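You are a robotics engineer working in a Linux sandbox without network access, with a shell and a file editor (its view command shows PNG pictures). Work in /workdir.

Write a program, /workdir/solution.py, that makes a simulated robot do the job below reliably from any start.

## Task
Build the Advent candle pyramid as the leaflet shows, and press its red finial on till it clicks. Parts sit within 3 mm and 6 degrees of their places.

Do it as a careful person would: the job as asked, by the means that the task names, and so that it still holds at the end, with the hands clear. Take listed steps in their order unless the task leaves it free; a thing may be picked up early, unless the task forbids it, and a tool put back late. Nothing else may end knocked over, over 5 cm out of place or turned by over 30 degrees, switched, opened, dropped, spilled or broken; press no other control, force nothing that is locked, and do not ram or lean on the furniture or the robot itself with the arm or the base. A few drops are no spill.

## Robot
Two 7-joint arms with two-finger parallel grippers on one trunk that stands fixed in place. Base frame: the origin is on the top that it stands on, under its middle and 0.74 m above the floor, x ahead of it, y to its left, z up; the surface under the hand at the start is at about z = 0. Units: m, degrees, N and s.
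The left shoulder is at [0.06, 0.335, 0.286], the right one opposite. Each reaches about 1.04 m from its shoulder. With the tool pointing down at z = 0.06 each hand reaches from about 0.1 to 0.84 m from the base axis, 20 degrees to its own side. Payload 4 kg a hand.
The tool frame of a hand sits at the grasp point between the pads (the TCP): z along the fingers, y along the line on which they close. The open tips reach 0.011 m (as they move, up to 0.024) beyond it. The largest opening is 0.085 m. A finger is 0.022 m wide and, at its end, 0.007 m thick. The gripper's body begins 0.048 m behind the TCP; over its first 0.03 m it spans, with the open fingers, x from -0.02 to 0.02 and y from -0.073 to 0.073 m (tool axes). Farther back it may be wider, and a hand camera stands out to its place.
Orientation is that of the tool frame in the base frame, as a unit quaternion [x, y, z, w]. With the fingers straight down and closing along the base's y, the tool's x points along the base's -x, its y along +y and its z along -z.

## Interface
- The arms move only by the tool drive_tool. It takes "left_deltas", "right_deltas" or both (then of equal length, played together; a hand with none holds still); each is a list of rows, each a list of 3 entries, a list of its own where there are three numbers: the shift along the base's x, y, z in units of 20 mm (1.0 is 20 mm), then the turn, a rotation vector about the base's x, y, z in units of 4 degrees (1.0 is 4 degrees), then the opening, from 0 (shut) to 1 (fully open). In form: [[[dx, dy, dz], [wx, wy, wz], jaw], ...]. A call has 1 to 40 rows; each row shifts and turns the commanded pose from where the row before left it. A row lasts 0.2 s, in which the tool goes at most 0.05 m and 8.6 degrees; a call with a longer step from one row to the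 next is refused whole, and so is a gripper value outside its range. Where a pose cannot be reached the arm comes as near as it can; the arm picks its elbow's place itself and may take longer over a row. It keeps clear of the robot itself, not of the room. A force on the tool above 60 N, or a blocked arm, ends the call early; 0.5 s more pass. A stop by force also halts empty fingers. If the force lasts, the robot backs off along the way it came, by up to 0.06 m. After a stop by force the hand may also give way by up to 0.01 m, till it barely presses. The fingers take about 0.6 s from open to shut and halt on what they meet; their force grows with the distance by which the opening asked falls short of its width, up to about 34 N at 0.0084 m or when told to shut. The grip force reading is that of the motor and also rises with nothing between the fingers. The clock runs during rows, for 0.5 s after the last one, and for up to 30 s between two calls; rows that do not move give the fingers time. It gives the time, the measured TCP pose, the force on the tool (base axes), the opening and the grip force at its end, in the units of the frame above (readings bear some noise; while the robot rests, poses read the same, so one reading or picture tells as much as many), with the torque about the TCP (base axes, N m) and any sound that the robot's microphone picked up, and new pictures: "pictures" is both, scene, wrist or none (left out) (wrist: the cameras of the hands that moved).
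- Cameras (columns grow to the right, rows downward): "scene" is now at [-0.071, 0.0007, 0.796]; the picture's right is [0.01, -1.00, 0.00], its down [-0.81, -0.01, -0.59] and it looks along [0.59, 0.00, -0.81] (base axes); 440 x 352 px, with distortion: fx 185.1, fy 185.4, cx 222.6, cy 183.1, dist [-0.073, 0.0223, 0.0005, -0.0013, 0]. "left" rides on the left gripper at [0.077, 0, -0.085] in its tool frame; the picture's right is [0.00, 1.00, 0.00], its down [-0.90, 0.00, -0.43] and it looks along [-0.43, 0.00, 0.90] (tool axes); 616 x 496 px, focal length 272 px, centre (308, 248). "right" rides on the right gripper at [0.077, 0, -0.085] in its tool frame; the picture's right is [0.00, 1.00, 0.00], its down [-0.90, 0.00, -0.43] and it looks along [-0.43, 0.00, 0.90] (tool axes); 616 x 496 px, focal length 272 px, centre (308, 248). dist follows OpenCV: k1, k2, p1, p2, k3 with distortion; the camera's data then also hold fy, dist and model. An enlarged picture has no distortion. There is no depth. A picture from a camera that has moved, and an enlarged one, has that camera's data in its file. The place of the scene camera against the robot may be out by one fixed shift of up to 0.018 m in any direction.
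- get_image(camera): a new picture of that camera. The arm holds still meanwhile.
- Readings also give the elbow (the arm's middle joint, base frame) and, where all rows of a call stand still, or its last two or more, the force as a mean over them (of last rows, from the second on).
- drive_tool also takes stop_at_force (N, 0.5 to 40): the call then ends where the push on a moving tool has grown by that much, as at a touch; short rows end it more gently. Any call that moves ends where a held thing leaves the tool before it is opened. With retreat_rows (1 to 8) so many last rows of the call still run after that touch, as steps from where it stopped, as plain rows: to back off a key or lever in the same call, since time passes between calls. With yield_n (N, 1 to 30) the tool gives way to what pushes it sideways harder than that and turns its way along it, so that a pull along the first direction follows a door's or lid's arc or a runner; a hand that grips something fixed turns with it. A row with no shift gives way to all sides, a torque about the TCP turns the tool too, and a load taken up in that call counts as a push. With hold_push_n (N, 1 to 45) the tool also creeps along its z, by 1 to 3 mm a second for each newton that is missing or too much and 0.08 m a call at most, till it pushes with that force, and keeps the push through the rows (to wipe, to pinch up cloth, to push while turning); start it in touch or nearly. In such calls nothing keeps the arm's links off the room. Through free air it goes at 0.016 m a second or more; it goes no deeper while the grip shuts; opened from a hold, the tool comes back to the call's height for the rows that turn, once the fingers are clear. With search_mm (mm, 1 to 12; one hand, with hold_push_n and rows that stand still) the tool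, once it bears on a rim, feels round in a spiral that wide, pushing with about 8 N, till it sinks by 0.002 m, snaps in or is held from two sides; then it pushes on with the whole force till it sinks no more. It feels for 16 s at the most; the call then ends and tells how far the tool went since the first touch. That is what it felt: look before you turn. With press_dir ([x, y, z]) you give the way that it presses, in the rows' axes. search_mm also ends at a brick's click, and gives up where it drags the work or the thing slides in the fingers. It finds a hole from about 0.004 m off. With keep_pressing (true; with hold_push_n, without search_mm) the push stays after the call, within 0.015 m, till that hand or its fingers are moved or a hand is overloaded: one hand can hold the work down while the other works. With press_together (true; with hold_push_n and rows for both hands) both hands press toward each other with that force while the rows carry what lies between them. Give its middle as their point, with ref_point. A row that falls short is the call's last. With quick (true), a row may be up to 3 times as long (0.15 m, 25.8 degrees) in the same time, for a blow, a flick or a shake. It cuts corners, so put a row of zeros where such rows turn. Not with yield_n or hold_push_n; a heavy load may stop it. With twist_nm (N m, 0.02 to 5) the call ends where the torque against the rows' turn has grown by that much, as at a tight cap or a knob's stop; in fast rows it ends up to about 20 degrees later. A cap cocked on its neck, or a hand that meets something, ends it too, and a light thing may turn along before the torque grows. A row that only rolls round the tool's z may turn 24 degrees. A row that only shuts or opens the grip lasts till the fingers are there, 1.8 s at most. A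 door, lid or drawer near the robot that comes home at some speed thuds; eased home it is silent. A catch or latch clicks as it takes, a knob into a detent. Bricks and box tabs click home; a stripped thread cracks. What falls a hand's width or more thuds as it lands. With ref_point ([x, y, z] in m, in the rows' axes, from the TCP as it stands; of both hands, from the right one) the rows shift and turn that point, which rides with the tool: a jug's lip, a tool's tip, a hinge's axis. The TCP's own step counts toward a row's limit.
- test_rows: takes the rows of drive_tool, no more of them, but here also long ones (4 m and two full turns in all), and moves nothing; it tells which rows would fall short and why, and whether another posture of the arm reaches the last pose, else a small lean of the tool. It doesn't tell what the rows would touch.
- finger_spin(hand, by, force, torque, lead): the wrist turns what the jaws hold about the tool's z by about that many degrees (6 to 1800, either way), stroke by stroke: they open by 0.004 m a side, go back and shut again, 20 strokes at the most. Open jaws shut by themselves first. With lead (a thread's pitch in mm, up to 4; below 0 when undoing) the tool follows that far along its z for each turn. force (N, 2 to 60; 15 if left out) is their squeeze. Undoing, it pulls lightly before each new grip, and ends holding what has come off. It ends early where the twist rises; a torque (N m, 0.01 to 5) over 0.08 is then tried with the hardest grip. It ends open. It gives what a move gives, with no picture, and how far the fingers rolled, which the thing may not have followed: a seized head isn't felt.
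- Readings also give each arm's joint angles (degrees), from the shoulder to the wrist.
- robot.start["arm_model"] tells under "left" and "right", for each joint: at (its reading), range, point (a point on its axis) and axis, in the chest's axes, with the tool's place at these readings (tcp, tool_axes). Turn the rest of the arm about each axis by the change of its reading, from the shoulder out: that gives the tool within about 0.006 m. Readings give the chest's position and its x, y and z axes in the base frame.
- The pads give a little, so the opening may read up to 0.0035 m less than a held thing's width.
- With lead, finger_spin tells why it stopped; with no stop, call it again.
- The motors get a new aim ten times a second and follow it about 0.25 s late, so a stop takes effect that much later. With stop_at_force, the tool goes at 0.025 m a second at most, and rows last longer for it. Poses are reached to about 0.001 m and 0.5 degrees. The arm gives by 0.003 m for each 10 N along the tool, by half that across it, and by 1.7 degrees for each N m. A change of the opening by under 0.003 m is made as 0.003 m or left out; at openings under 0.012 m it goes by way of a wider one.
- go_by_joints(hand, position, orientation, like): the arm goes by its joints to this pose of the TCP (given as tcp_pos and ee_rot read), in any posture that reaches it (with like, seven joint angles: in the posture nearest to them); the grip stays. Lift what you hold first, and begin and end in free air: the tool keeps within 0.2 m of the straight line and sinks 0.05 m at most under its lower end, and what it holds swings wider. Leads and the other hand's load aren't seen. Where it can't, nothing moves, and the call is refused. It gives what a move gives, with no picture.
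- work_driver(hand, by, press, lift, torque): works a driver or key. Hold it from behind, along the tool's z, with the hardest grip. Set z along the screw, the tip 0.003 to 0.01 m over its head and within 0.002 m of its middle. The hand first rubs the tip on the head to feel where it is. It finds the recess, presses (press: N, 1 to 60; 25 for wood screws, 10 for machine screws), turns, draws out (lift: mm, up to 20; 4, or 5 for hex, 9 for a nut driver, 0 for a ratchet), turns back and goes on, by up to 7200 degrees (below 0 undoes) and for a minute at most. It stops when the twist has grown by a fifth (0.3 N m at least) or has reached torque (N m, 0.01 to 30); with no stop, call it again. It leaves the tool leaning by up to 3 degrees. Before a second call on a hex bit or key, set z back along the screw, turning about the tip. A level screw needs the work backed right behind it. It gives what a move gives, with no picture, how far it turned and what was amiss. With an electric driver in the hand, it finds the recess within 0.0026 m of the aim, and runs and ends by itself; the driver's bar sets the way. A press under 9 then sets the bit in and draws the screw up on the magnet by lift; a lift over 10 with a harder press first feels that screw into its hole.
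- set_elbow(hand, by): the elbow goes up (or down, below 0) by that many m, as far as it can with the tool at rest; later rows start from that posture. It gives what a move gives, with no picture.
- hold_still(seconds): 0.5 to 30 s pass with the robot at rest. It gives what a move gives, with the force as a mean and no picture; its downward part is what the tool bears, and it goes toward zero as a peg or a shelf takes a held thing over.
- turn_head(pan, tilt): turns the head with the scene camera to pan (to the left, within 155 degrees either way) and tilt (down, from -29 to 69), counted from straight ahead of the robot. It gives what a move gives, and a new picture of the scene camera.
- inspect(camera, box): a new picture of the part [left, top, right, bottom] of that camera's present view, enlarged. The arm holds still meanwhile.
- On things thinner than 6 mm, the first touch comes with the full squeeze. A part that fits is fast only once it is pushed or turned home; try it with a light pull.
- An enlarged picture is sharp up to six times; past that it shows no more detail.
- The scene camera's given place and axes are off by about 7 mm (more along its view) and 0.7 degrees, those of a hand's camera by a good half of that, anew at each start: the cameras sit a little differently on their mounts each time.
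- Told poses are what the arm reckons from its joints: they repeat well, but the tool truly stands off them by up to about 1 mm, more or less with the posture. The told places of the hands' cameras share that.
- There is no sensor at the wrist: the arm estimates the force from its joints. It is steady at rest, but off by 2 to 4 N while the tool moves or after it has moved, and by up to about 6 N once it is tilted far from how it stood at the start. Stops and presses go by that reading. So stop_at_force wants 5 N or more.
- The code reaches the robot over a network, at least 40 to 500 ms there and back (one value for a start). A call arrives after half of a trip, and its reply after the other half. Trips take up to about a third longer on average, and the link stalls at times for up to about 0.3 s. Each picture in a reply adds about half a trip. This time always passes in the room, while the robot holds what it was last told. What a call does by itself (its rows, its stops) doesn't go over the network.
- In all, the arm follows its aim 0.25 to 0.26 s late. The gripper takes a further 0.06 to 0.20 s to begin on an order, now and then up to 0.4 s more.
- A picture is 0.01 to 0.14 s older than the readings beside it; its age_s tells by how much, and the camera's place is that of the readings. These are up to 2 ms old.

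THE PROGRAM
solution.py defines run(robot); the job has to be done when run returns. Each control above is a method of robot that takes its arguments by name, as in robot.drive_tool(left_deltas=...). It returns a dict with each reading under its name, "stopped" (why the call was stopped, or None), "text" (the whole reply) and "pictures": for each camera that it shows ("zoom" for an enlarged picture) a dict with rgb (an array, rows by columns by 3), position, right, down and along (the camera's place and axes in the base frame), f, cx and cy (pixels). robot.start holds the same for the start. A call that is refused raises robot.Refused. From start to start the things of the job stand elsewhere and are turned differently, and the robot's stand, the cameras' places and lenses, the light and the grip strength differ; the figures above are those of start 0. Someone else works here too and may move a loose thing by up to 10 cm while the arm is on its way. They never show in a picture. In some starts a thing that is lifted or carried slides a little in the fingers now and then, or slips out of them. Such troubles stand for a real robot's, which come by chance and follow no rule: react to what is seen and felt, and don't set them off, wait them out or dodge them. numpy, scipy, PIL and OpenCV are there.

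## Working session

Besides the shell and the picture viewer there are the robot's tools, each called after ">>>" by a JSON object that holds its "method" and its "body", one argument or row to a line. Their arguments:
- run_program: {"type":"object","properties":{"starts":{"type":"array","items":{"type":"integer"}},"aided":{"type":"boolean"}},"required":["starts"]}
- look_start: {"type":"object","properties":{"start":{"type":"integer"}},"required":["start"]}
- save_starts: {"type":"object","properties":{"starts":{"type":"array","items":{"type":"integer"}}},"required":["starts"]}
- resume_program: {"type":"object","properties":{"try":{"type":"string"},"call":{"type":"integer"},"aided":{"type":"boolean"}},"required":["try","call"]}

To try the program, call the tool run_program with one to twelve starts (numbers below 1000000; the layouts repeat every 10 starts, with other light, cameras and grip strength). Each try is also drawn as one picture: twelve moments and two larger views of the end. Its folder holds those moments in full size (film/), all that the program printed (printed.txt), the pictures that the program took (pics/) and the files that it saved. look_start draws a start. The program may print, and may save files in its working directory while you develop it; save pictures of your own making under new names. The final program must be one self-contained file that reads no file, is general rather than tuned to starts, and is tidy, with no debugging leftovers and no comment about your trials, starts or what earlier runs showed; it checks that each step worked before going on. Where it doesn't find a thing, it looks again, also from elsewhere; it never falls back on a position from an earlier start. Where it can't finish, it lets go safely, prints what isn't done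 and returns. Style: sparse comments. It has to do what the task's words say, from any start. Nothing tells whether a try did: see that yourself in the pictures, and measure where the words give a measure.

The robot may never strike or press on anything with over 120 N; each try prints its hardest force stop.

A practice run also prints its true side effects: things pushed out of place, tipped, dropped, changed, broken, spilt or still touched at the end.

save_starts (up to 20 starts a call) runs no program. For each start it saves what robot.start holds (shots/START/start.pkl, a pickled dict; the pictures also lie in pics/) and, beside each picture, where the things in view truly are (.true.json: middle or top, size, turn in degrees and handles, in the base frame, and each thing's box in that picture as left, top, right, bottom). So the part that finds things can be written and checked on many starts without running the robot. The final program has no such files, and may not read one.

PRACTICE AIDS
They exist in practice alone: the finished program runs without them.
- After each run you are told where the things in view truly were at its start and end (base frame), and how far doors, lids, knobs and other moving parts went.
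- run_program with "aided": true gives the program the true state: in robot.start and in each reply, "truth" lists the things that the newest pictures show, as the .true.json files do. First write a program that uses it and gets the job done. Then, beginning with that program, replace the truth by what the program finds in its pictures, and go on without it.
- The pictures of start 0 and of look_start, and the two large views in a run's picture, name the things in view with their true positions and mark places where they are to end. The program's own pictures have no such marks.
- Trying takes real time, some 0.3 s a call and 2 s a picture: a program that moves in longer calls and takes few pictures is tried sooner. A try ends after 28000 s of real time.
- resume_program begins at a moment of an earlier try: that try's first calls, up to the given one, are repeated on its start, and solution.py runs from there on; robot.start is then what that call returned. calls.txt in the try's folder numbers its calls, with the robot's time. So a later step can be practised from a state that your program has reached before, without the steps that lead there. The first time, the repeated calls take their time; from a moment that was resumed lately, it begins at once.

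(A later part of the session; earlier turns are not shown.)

```bash
cd /workdir && sed -n 288,502p dev/job.py
```

```text
            raise Trouble(f"the seat of the {seat.kind.name} is not where it was")
        return U

    def find_turn(self, hand, most=48):
        """Sees how the turntable stands, by its holes and the singers in them."""
        T = self.turntable.part.T
        borne = [(s.kind.shape, s.offset) for s in self.filled(SINGER, SHAFT)]
        whole, view = Group([(TURNTABLE.shape, np.eye(4)), *borne]), hand.look(T[:3, 3] + [0, 0, 25], 130)
        U, _ = search([view], whole, spun(T, range(-most, most, 4)), grid(4, 2), 2, hand.hidden)
        U, score = search([view], whole, spun(U, range(-3, 4)), grid(2, 1), 1, hand.hidden)
        U, _ = fit([view], whole, U, (2, 2, 0.1, 0, 0, 3), hidden=hand.hidden)
        print(' turn %.1f moved' % wrap(yaw_of(U) - yaw_of(self.base), 120), U[:3, 3] - T[:3, 3], 'by %.1f score %.2f' % (yaw_of(U @ inv(T)), score)); keep(view, 'turntable_turn', pose=U)  #D
        spin = wrap(yaw_of(U) - yaw_of(T), 360 if len(self.filled(SINGER)) % 3 else 120)
        if score > 0.3:
            self.note_move(self.turntable, upright(*U[:2, 3], T[2, 3], yaw_of(T) + spin) @ inv(T))

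    def check_grip(self, hand):
        """Looks whether the held part has slid or swung in the fingers, and corrects its pose there."""
        kind, grip = hand.part.kind, hand.grip
        views = [hand.look_at(Part(kind, hand.T @ grip), 12)]
        views[0].T = LENS @ hand.mount
        poses = spun(grip, range(-14, 15, 2)) if kind.wide else [
            about((0, 0, 24), turn(x=roll)) @ grip for roll in (0, -1.5, 1.5, -3, 3)]
        slack = np.array([0.02, 1, 2, 0.1, 0.02, 3] if kind.wide else [0.02, 1, 2, 1.5, 0.02, 0])
        slides = np.array(list(product([0], (0, -1, 1), np.arange(-5, 13, 0.5))))
        G, score = search(views, kind.shape, poses, slides, 1, hand.hidden)
        swung = [about((0, 0, 18), turn(y=swing)) @ G for swing in range(-16, 17)]
        S, better = search(views, kind.shape, swung, np.array(list(product((0, -1, 1), [0], range(-4, 5)))), 1,
                           hand.hidden)
        if better > score + 0.1:
            G, _ = fit(views, kind.shape, S, np.maximum(slack, (0.5, 0, 0, 0, 3, 0)), hidden=hand.hidden)
            print('SWUNG')  #D
        else:
            G, _ = fit(views, kind.shape, G, slack, hidden=hand.hidden)
            if not -2.5 < G[2, 3] - grip[2, 3] < 1.5: print('SLID')  #D
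            if -2.5 < G[2, 3] - grip[2, 3] < 1.5:
                G[2, 3] = grip[2, 3]
        print(' grip', grip[:3, 3], 'moved', G[:3, 3] - grip[:3, 3], rotvec(G[:3, :3] @ grip[:3, :3].T), 'score %.2f share %.2f gap %.1f' % (score, _, hand.gap), '| slid', S[:3, 3] - grip[:3, 3], rotvec(S[:3, :3] @ grip[:3, :3].T), '%.2f vs %.2f share 0' % (better, score)); keep(views[0], kind.name + '_grip', pose=G, slid=S, before=grip, gap=hand.gap)  #D
        if max(score, better) > 0.33:
            hand.grip = G
        if score > 0.45:
            hand.middle = apply(G, (0, 0, kind.tip))[1]

    # ------------------------------------------------------------ fallen parts

    def look_round(self, hand, part, poses):
        views = []
        for T in poses:
            self.travel(hand, T)
            views.append(hand.look_at(part, 25))
        return views

    def is_loose(self, found):
        """Whether a sighting is clear of the leaflet's pictures and of the parts whose places are known."""
        return found.middle[0] > 290 and all(cdist(found.core, p.core).min() > 10 for p in self.known())

    def suspects(self, part, poses):
        """What may be a fallen part: first round where it was last, then all over the table."""
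        kind, last = part.kind, np.clip(part.middle[:2], (380, -450), (560, 450))
        odd = resting(kind, (18, 50), (30, 55, 75, 115)) + resting(kind, (45, 75, 105, 135, 165), (0, *kind.lies))
        areas = [(last, (135, 225), poses), (last, (45, 290), poses + odd)]
        areas += [(centre, (135, 225), poses) for centre in product((540, 330), (0, 330, -330))]
        for centre, yaws, poses in areas:
            hand, views = self.hand_for(centre), []
            hand.jaw = 1.0
            for yaw in yaws:
                self.travel(hand, tool((*centre, 280), yaw * hand.side))
                views.append(hand.look())
                keep(views[-1], kind.name + '_seek', known=[(p.kind.name, p.T) for p in self.known()], poses=len(poses))  #D
            t0 = _time.process_time()  #D
            sightings = (p for score, p in sweep(views, kind, poses, centre, (150, 150), 3) if score > 0.2)
            rated = [(refine(views, p, [1.5]), p) for p in distinct(filter(self.is_loose, sightings), 16, [0.5])]
            print(' seek', centre, '%.0fs' % (_time.process_time() - t0), ' '.join('%d,%d,%d:%.2f' % (*p.middle, s) for s, p in sorted(rated, key=lambda r: -r[0])[:8]))  #D
            yield from [p for rating, p in sorted(rated, key=lambda r: -r[0]) if rating > 0.08 and self.is_loose(p)][:6]

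    def examine(self, guess, poses):
        """Finds from close by how a part lies. Returns None if there is no such part."""
        kind, hand = guess.kind, self.hand_for(guess.middle)
        spot = (*np.clip(guess.middle[:2], (340, -600), (640, 600)), guess.middle[2] + 110)
        near = [p for p in self.known() if dist(p.middle[:2], spot[:2]) < 100] + [guess]
        hand.jaw = 1.0
        views = self.look_round(hand, guess, [over(hand, tool(spot, a * hand.side), near) for a in (260, 160, 60)])
        rivals = [guess, Part(kind, guess.T @ about((0, 0, kind.height / 2), turn(x=180)))]
        rivals += distinct((p for _, p in sweep(views, kind, poses, guess.middle[:2], (0, 0), 2)), 4, [0, 1])
        rated = [(refine(views, p, (3, 2, 1)), p) for p in rivals]
        best = max(rated, key=lambda r: r[0]); print(' examine', kind.name, best[1].middle, 'tilt %.1f' % tilt_of(best[1].T), 'axis', best[1].T[:3, 2], 'low %.1f' % best[1].cloud[:, 2].min(), np.array([(r[0], 1) for r in rated]).ravel()); [keep(v, kind.name + '_examine%d' % k, pose=best[1].T) for k, v in enumerate(views)]  #D
        rated = [(rating * sum(len(outline(v, kind.shape, p.T)[0]) for v in views) ** 0.5, p)
                 for rating, p in rated if rating > 0.15 and self.is_loose(p) and painted(views, kind, p.T, STILL)[0]]
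        return righted(max(rated, key=lambda r: r[0])[1]) if rated else None

    def seek(self, part):
        kind, ruled_out = part.kind, []
        levels = {0, 18} | {max(18, round(self.goal(seat)[2, 3])) for seat in self.seats if seat.kind is kind}
        poses = [T for z in levels for T in standing(kind, z)] + resting(kind, levels, kind.lies)
        expected, part.state = [Part(kind, part.T)] * (part.state == "fallen"), "lost"
        for guess in chain(expected, self.suspects(part, poses)):
            if all(dist(guess.middle, spot) > 12 for spot in ruled_out):
                ruled_out.append(guess.middle)
                if found := self.examine(guess, poses):
                    part.T, part.state = found.T, "fallen"
                    return
        raise Impasse(f"the fallen {kind.name} is nowhere to be seen")

    def retrieve(self, part):
        """Picks up a fallen part, or else makes room for that."""
        self.seek(part)
        hand = self.hand_for(part.middle)
        grips = top_grips(part) + top_grips(part, 3)
        if tilt_of(part.T) > 10:
            grips += [grip for slant in (-26, -14, 14, 26) for grip in top_grips(part, 0, slant)]
        if tilt_of(part.T) > 35:
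            grips += side_grips(part)
        grips = self.clear_grips(part, [grip for grip in grips if hand.can_turn_to(grip.T)])
        print(' clear grips', len(grips))  #D
        try:
            grip = self.choose(hand, grips, part)
        except Trouble:
            return self.make_room(hand, part)
        self.seize(hand, part, grip)
        hand.go(raised(hand.aim, 30), step=7)

    def make_room(self, hand, part):
        near = self.beside(part.core, 50, part)
        if lying := [p for p in near if p.state == "fallen"
                     and (p.kind.height, p.middle[2]) > (part.kind.height, part.middle[2])]:
            self.retrieve(lying[0])
        elif seats := [s for s in self.filled(SINGER, CANDLE, PILLAR, SHAFT, CROSS, FAN) if s.part in near]:
            self.unseat(seats[-1])
        else:
            self.drag(hand, part)

    def unseat(self, seat):
        """Takes a part that is in the way back to its tray."""
        part = seat.part
        print(' unseat', part.kind.name, part.T[:3, 3])  #D
        hand = self.hand_for((part.T if part.home is None else part.home)[:3, 3])
        if self.check_seat(hand, seat, 180 * hand.side):
            self.seize(hand, part, self.choose(hand, self.clear_grips(part, top_grips(part)), part))
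            part.state, seat.part, seat.done = "fallen", None, False
            hand.go(raised(hand.aim, part.kind.gates[0] + 15), step=5)
            self.put_back(hand)
            self.lay_down(hand)

    def put_back(self, hand):
        """Puts the held part back on its tray, if this hand can."""
        part = hand.part
        if part and part.home is not None and held_by_top(hand) and hand.side * part.home[1, 3] > 0:
            pose, part.home = self.pose_for(hand, part.home), None
            T, gates = pose @ hand.grip, part.kind.gates
            self.travel(self.use(hand), raised(pose, max(50, gates[0] + 20)))
            self.check_grip(hand)
            self.insert(hand, T[:3, :3], [T[:3, 3]] * len(gates))
            part.T, part.state = T, "stocked"
            self.release(hand, 60)

    def drag(self, hand, part):
        """Rolls or slides a part a little toward free room, with the shut fingertips on top of it."""
        X = part.cloud
        tops = X[X[:, 2] > X[:, 2].max() - 1.5]
        strokes = {}
        for heading, ahead, top in product(range(0, 360, 30), (0, 5), tops[::len(tops) // 6 + 1]):
            way = np.append(polar(1, heading), 0)
            gain = np.minimum(self.room(part, part.core + 10 * way), 40).mean()
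            for yaw in (heading, heading + 180):
                T = tool(top + ahead * way + [0, 0, reach(0)], yaw)
                start, end = (Grip(frame(s * way) @ T, 0, -6, 6, ahead / 5 - 10 * gain) for s in (0, 20 - 2 * ahead))
                if len(self.clear_grips(part, [start, end])) == 2:
                    strokes[start] = end.T[:3, 3] - T[:3, 3]
        start = self.choose(hand, strokes, part)
        hand.jaw = 0.0
        self.travel(hand, raised(start.T, 15))
        hand.feel((0, 0, -20))
        print(' drag', strokes[start], 'touch', hand.p - start.T[:3, 3])  #D
        hand.go(frame(strokes[start] - [0, 0, 1.2]) @ hand.aim, step=3, touching=True, stop_at_force=15)
        hand.go(raised(hand.aim, 30), step=5)
        part.T = frame(strokes[start] / 2) @ part.T

    def lay_down(self, hand):
        """Lays the held part across a free patch of the table."""
        if not hand.part:
            return
        part, (x, _, z) = hand.part, hand.grip[:3, 2]
        level = frame(R=turn(y=0 if part.kind.wide else np.clip(wrap(bearing((x, z)), 180), -40, 40)))
        poses = [tool((345, y, 0), yaw * hand.side) @ level for y in range(-120, 121, 30) for yaw in (90, 270)]
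        poses = [raised(T, -lowest(hand.boxes(), T)) for T in poses]
        T = max(poses, key=lambda T: self.room(part, Part(part.kind, T @ hand.grip).cloud).min())
        print(' lay down', T[:3, 3], 'lean %.0f' % lean_of(T))  #D
        self.travel(self.use(hand), raised(T, 40))
        hand.feel((0, 0, -42))
        part.T, part.state = hand.T @ hand.grip, "fallen"
        self.release(hand, 60)

    def hand_over(self, giver):
        """Passes a part that is held by its side to the other hand, which takes it by its top."""
        part, taker, s = giver.part, self.other(giver), giver.side
        kind, along = part.kind, giver.grip[:3, 2]
        lean, short = np.degrees(np.arccos(-along[2])) / 2, max(0, covered_to(giver.grip) + 1 - kind.tip)
        offer = tool((470, 20 * s, 150), s * (270 if along[0] < 0 else 90), (-s * lean, 0))
        take = tool((470, -20 * s, 150), -s * 180, (s * lean, 0))
        rise = max(clear_height(hand.boxes(), T, self.cloud()) for hand, T in ((giver, offer), (taker, take))) - 130
        self.travel(giver, raised(offer, rise))
        part.T = giver.T @ giver.grip

        def top_grip():
            return min(top_grips(part, short), key=lambda g: np.linalg.norm(rotvec(g.T[:3, :3] @ take[:3, :3].T)))

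        self.active, taker.jaw = taker, 1.0
        views = self.look_round(taker, part, spun(backed(top_grip().T, kind.height - kind.tip + 50), (-50, 50, 0)))
        T, _ = search(views, kind.shape, [part.T], cube(5, 1.5), 2)
        T, score = search(views, kind.shape, [T], cube(3, 0.5), 1)
        T, _ = fit(views, kind.shape, T, (2, 2, 2, 0.5, 0.1, 0.1))
        print(' offered', kind.name, T[:3, 3] - part.T[:3, 3], rotvec(T[:3, :3] @ part.T[:3, :3].T), 'score %.2f share %.2f' % (score, _)); [keep(v, kind.name + '_offered%d' % k, pose=T, before=part.T) for k, v in enumerate(views)]  #D
        if score < 0.25:
            return self.lay_down(giver)
        part.T = T
```

```bash
cd /workdir && cat dev/hand.py dev/hooks.py dev/drop.py; cat build.sh clean.sh
```

```text
# ---------------------------------------------------------------- hands

def reach(gap):
    """How far the fingertips stand out beyond the TCP."""
    return np.interp(gap, (16, 35, 60, 85), (24.3, 23, 19, 11))


def hand_boxes(gap):
    """The hand as boxes (low corner, high corner) in the tool frame."""
    g, t = gap / 2, reach(gap)
    fingers = np.array([[(-11, g, t - 40), (11, g + 14, t)], [(-20, g, t - 75), (20, g + 38, t - 39)]])
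    body = [[(-20, -73, -95), (20, 73, -48)], [(-58, -40, -300), (40, 40, -78)],
            [(40, -21, -135), (100, 21, -82)], [(40, -35, -300), (85, 35, -125)]]
    return np.concatenate([fingers, np.sort(fingers * [1, -1, 1], 1), body])


def clearance(boxes, T, cloud):
    X = apply(inv(T), cloud)
    X = X[np.all((X > boxes.min((0, 1)) - 30) & (X < boxes.max((0, 1)) + 30), 1), None]
    return np.linalg.norm(np.maximum(np.maximum(boxes[:, 0] - X, X - boxes[:, 1]), 0), axis=2).min(initial=30)


def corners(boxes, T):
    return apply(T, [corner for box in boxes for corner in product(*box.T)])


def lowest(boxes, T):
    return corners(boxes, T)[:, 2].min()


def tool(p, yaw, lean=(0, 0)):
    return frame(p, turn(*lean) @ turn(z=yaw) @ DOWN)


def raised(T, by):
    return frame((0, 0, by)) @ T


def backed(T, by):
    return T @ frame((0, 0, -by))


def lean_of(T):
    return 180 - tilt_of(T)


class Hand:
    def __init__(self, robot, name):
        self.robot, self.name = robot, name
        self.side = 1 if name == "left" else -1
        self.jaw, self.mount, self.middle = 1.0, np.eye(4), 0.0
        self.part, self.grip, self.clicked, self.calibrated = None, None, False, False
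        self.read(robot.start)
        self.aim, self.doubt, self.first = self.T.copy(), 1.0, (self.T, self.joints)
        self.size = np.array(robot.start["pictures"][name]["rgb"].shape[1::-1])
        self.lens = [robot.start["pictures"][name][key] for key in ("f", "cx", "cy")]

    def read(self, reply):
        get = lambda key: np.array(reply[f"{self.name}_{key}"])
        self.T = frame(1000 * get("tcp_pos"), Rotation.from_quat(get("ee_rot")).as_matrix())
        self.force, self.gap, self.joints = get("contact_force"), 1000 * float(get("finger_gap")), get("joint angles")
        self.clicked |= any(sound in str(reply.get("heard")) for sound in ("snap", "click"))

    @property
    def p(self):
        return self.T[:3, 3].copy()

    def yaw(self, T):
        """The wrist's turn at a pose, counted so that it never passes the wrist's stop."""
        return 140 * self.side + wrap(yaw_of(T[:3, :3] @ DOWN) - 140 * self.side)

    def can_turn_to(self, T):
        return 10 <= self.side * self.yaw(T) <= 300

    def next_yaw(self):
        """A turn of the wrist that gives the camera another side."""
        return self.side * ((self.side * self.yaw(self.aim) + 90) % 290 + 10)

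    def way_to(self, goal):
        ends = []
        for T in (self.aim, goal):
            lean = rotvec(T[:3, :3] @ (turn(z=self.yaw(T)) @ DOWN).T)
            ends.append(np.array([*T[:3, 3], self.yaw(T), *lean[:2]]))
        span = ends[1] - ends[0]
        steps = int(max(np.linalg.norm(span[:2]) / 25, np.linalg.norm(span[3:]) / 15)) + 1
        return [tool(x[:3], x[3], x[4:]) for x in np.linspace(*ends, steps + 1)]

    def rows(self, poses, step=np.inf, spin_step=np.inf):
        rows = []
        for a, b in zip([self.aim, *poses], poses):
            shift, spin = b[:3, 3] - a[:3, 3], rotvec(b[:3, :3] @ a[:3, :3].T)
            n = int(max(np.linalg.norm(shift) / step, np.linalg.norm(spin) / spin_step)) + 1
            if max(np.abs(shift).max(), np.abs(spin).max()) > 1e-3:
                rows += [[(shift / n / 20).tolist(), (spin / n / 4).tolist(), self.jaw]] * n
        return rows

    def can_reach(self, goal):
        way = self.way_to(raised(goal, max(0, 250 - goal[2, 3])))
        reply = self.robot.test_rows(**{self.name + "_deltas": self.rows(way + [goal])[-40:]})
        print('  test lean %.0f yaw %.0f' % (lean_of(goal), self.yaw(goal)), reply["text"][:200])  #D
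        return "short" not in reply["text"]

    def unwind(self):
        """Takes the arm back to the posture in which it began, high above the table."""
        T, joints = self.first
        self.go(raised(self.aim, 400 - self.p[2]))
        self.read(self.robot.go_by_joints(hand=self.name, position=[0.45, 0.3 * self.side, 0.4], like=joints.tolist(),
                                          orientation=Rotation.from_matrix(T[:3, :3]).as_quat().tolist()))
        self.aim, self.doubt = self.T.copy(), 1.0

    def drive(self, rows, touching=False, **options):
        """Plays rows, and keeps track of the pose that the arm would hold if nothing pushed it."""
        stopped = None
        while rows and not stopped:
            batch, rows, aims = rows[:40], rows[40:], [self.aim]
            reply = self.robot.drive_tool(**{self.name + "_deltas": batch}, **options)
            self.read(reply)
            stopped, parts = reply["stopped"], 10 if reply["stopped"] else 1
            for shift, spin, _ in batch:
                shift, spin = np.multiply(shift, 20 / parts), turn(*np.multiply(spin, 4 / parts))
                for _ in range(parts):
                    aims.append(frame(aims[-1][:3, 3] + shift, spin @ aims[-1][:3, :3]))
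            self.aim = min(aims, key=lambda T: dist(T[:3, 3], self.p)) if stopped else aims[-1]
            if stopped and "row's line" not in reply["text"]:
                self.aim, self.doubt = self.T.copy(), 1.0
            elif not touching:
                self.doubt += 0.01 + (0.003 * 20 * sum(np.linalg.norm(row[0]) for row in batch)) ** 2
                gain = self.doubt / (self.doubt + 0.06)
                self.doubt *= 1 - gain
                astray = np.linalg.norm(rotvec(self.T[:3, :3] @ self.aim[:3, :3].T)) > 1.5
                self.aim = frame(self.aim[:3, 3] + gain * (self.p - self.aim[:3, 3]),
                                 (self.T if astray else self.aim)[:3, :3])
        if self.part and (self.gap < 3.5 or "left the tool" in str(stopped)):
            part, self.part = self.part, None
            part.T, part.state = self.T @ self.grip, "lost"
            raise Slip(f"the {part.kind.name} slipped out of the fingers")
        return stopped

    def go(self, *poses, step=40.0, rest=0, **options):
        return self.drive(self.rows(poses, step, 8) + [[[0, 0, 0], [0, 0, 0], self.jaw]] * rest, **options)

    def feel(self, by, step=2.0):
        """A slow move that ends where the tool meets something."""
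        return self.go(frame(by) @ self.aim, step=step, touching=True, stop_at_force=10)

    def bring(self, point, spot, **options):
        """Shifts the tool so that a point that rides with it comes to a spot."""
        self.go(frame(spot - self.T[:3, :3] @ point, self.aim[:3, :3]), step=15, **options)

    def settle(self, point, spot):
        """The same, but exactly. The arm skips very small steps, so each approach is from the side."""
        for _ in range(3):
            self.bring(point, spot + 2.4)
            self.bring(point, spot)
            if dist(apply(self.T, point)[:2], spot[:2]) < 0.45:
                break

    def open_to(self, gap):
        self.jaw = float(np.clip(gap / 85, 0, 1))
        self.go(rest=3, touching=True)

    def take(self, part, z):
        """Notes that the pads have closed on a part at this height, and so have centred it."""
        grip = inv(self.T) @ part.T
        along, point = grip[:3, 2], apply(grip, (0, 0, z))
        swing = turn(*np.degrees(np.cross(along, along * [1, 0, 1])))
        self.grip = frame((0, self.middle - point[1], 0)) @ about(point, swing) @ grip
        self.part, self.clicked = part, False

    def boxes(self):
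        boxes = hand_boxes(max(self.gap, 85 * self.jaw))
        if self.part:
            X = apply(self.grip, self.part.kind.shape.cloud)
            boxes = np.concatenate([boxes, [[X.min(0), X.max(0)]]])
        return boxes

    def hidden(self, X, view):
        """Which points the fingers hide from the hand's camera."""
        to_tool = LENS @ self.mount @ inv(view.T)
        eye = apply(to_tool, view.eye)
        t = (hand_boxes(self.gap + 1)[:5, :, None] - eye) / (apply(to_tool, X) - eye + 1e-9)
        return (t.min(1).max(2) < np.minimum(t.max(1).min(2), 1)).any(0)

    def look(self, at=None, width=None):
        """A picture, enlarged so as to show about this width round a point."""
        if at is not None:
            (f, *centre), d = self.lens, apply(inv(self.T @ LENS @ self.mount), at)
            half = np.clip(width * f / d[2] / self.size[1], 1 / 6, 1) * self.size / 2
            mid = np.clip(centre + f * d[:2] / d[2], half, self.size - half)
            if half[0] < 0.45 * self.size[0]:
                box = [int(round(x)) for x in (*(mid - half), *(mid + half))]
                return View(self.robot.inspect(camera=self.name, box=box)["pictures"]["zoom"], self.p, self.mount)
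        return View(self.robot.get_image(camera=self.name)["pictures"][self.name], self.p, self.mount)

    def look_at(self, part, margin=10):
        top = np.abs((part.T[:3, :3].T @ self.T[:3, 2])[2])
        return self.look(part.middle, 2 * part.kind.radius + (1 - 0.5 * top) * part.kind.height + 2 * margin)


import pickle, builtins, time as _time
np.set_printoptions(precision=2, suppress=True, linewidth=200)
_n = [0]
DROP = []
def print(*a):
    with open('log.txt', 'a') as f:
        builtins.print(*a, file=f)
    if str(a[0]).startswith(('Not done', 'Done')): builtins.print(*a)
def keep(view, name, **extra):
    name = '%03d_%s' % (_n[0], name)
    ok, png = cv2.imencode('.png', view.rgb.astype('u1'))
    pickle.dump(dict(png=png, T=view.T, told=view.told, f=view.f, centre=view.centre, **extra), open(name + '.pkl', 'wb'))
class spy:
    def __init__(self, robot): self.robot = robot; self.start = robot.start; self.Refused = robot.Refused; pickle.dump((0, 'start', {}, {k: v for k, v in robot.start.items() if k not in ('pictures', 'truth')}), open('calls.pk', 'wb'))
    def __getattr__(self, name):
        def call(**kw):
            r = DROP[0](self.robot, name, kw) if DROP else None
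            r = r or getattr(self.robot, name)(**kw)
            _n[0] += 1
            if name not in ('inspect', 'get_image'):
                with open('calls.pk', 'ab') as f:
                    pickle.dump((_n[0], name, kw, {k: v for k, v in r.items() if k not in ('pictures', 'truth')}), f)
            odd = [l for l in r['text'].split('\n') if not l.startswith(('time', 'left_', 'right_', 'chest', 'head', 'left joints', 'right joints')) and l.strip()]
            if name not in ('inspect', 'get_image') and (r.get('stopped') or odd):
                print('   [%d %s] %s' % (_n[0], name, ' / '.join(l[:170] for l in odd)))
            return r
        return call
import os, re, traceback
def attach(job):
    m = re.search(r'start(\d+)', os.getcwd())
    seed = int(m[1]) if m else int(abs(job.hands[0].p.sum()) * 1000)
    rng = np.random.default_rng(seed + SALT)
    plan, upto = PLAN(seed, rng)
    print('plan', os.getcwd(), seed, sorted(plan), upto)
    current, done = [None], set()
    fill = job.fill
    def filled(seat):
        current[0] = job.seats.index(seat)
        if current[0] >= upto or current[0] in SKIP(seed):
            seat.done = True
            return
        return fill(seat)
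    job.fill = filled
    def drop(robot, name, kw):
        hand = job.active
        rows = kw.get(hand.name + '_deltas') if name == 'drive_tool' else None
        if not rows or not hand.part or current[0] not in plan - done: return
        run = np.cumsum([np.hypot(*r[0][:2]) * 20 for r in rows])
        if run[-1] < 60: return
        done.add(current[0])
        k = int(np.searchsorted(run, run[-1] * WHERE(rng)))
        wide = min(1, (hand.gap + 8) / 85)
        rows = rows[:k] + [[s, w, wide] for s, w, _ in rows[k:k + 2]] + [[[0, 0, 0], [0, 0, 0], wide]] * 2 + [[[0, 0, 0], [0, 0, 0], 0]] * 3
        r = dict(robot.drive_tool(**{hand.name + '_deltas': rows[-40:]}))
        r['stopped'] = r['text'] = 'the held thing left the tool'
        print('DROP', hand.part.kind.name, 'row', k, np.array(r[hand.name + '_tcp_pos']) * 1000)
        return r
    DROP.append(drop)
    EXTRA(job, seed, rng)
SKIP = lambda seed: ()
EXTRA = lambda job, seed, rng: None
cat dev/core.py dev/shapes.py dev/hand.py dev/hooks.py dev/drop.py dev/plan.py dev/job.py > solution.py
python3 -c "import solution"
cat dev/core.py dev/shapes.py dev/hand.py dev/job.py | grep -v '#D$' > solution.py
python3 -c "import solution"
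```

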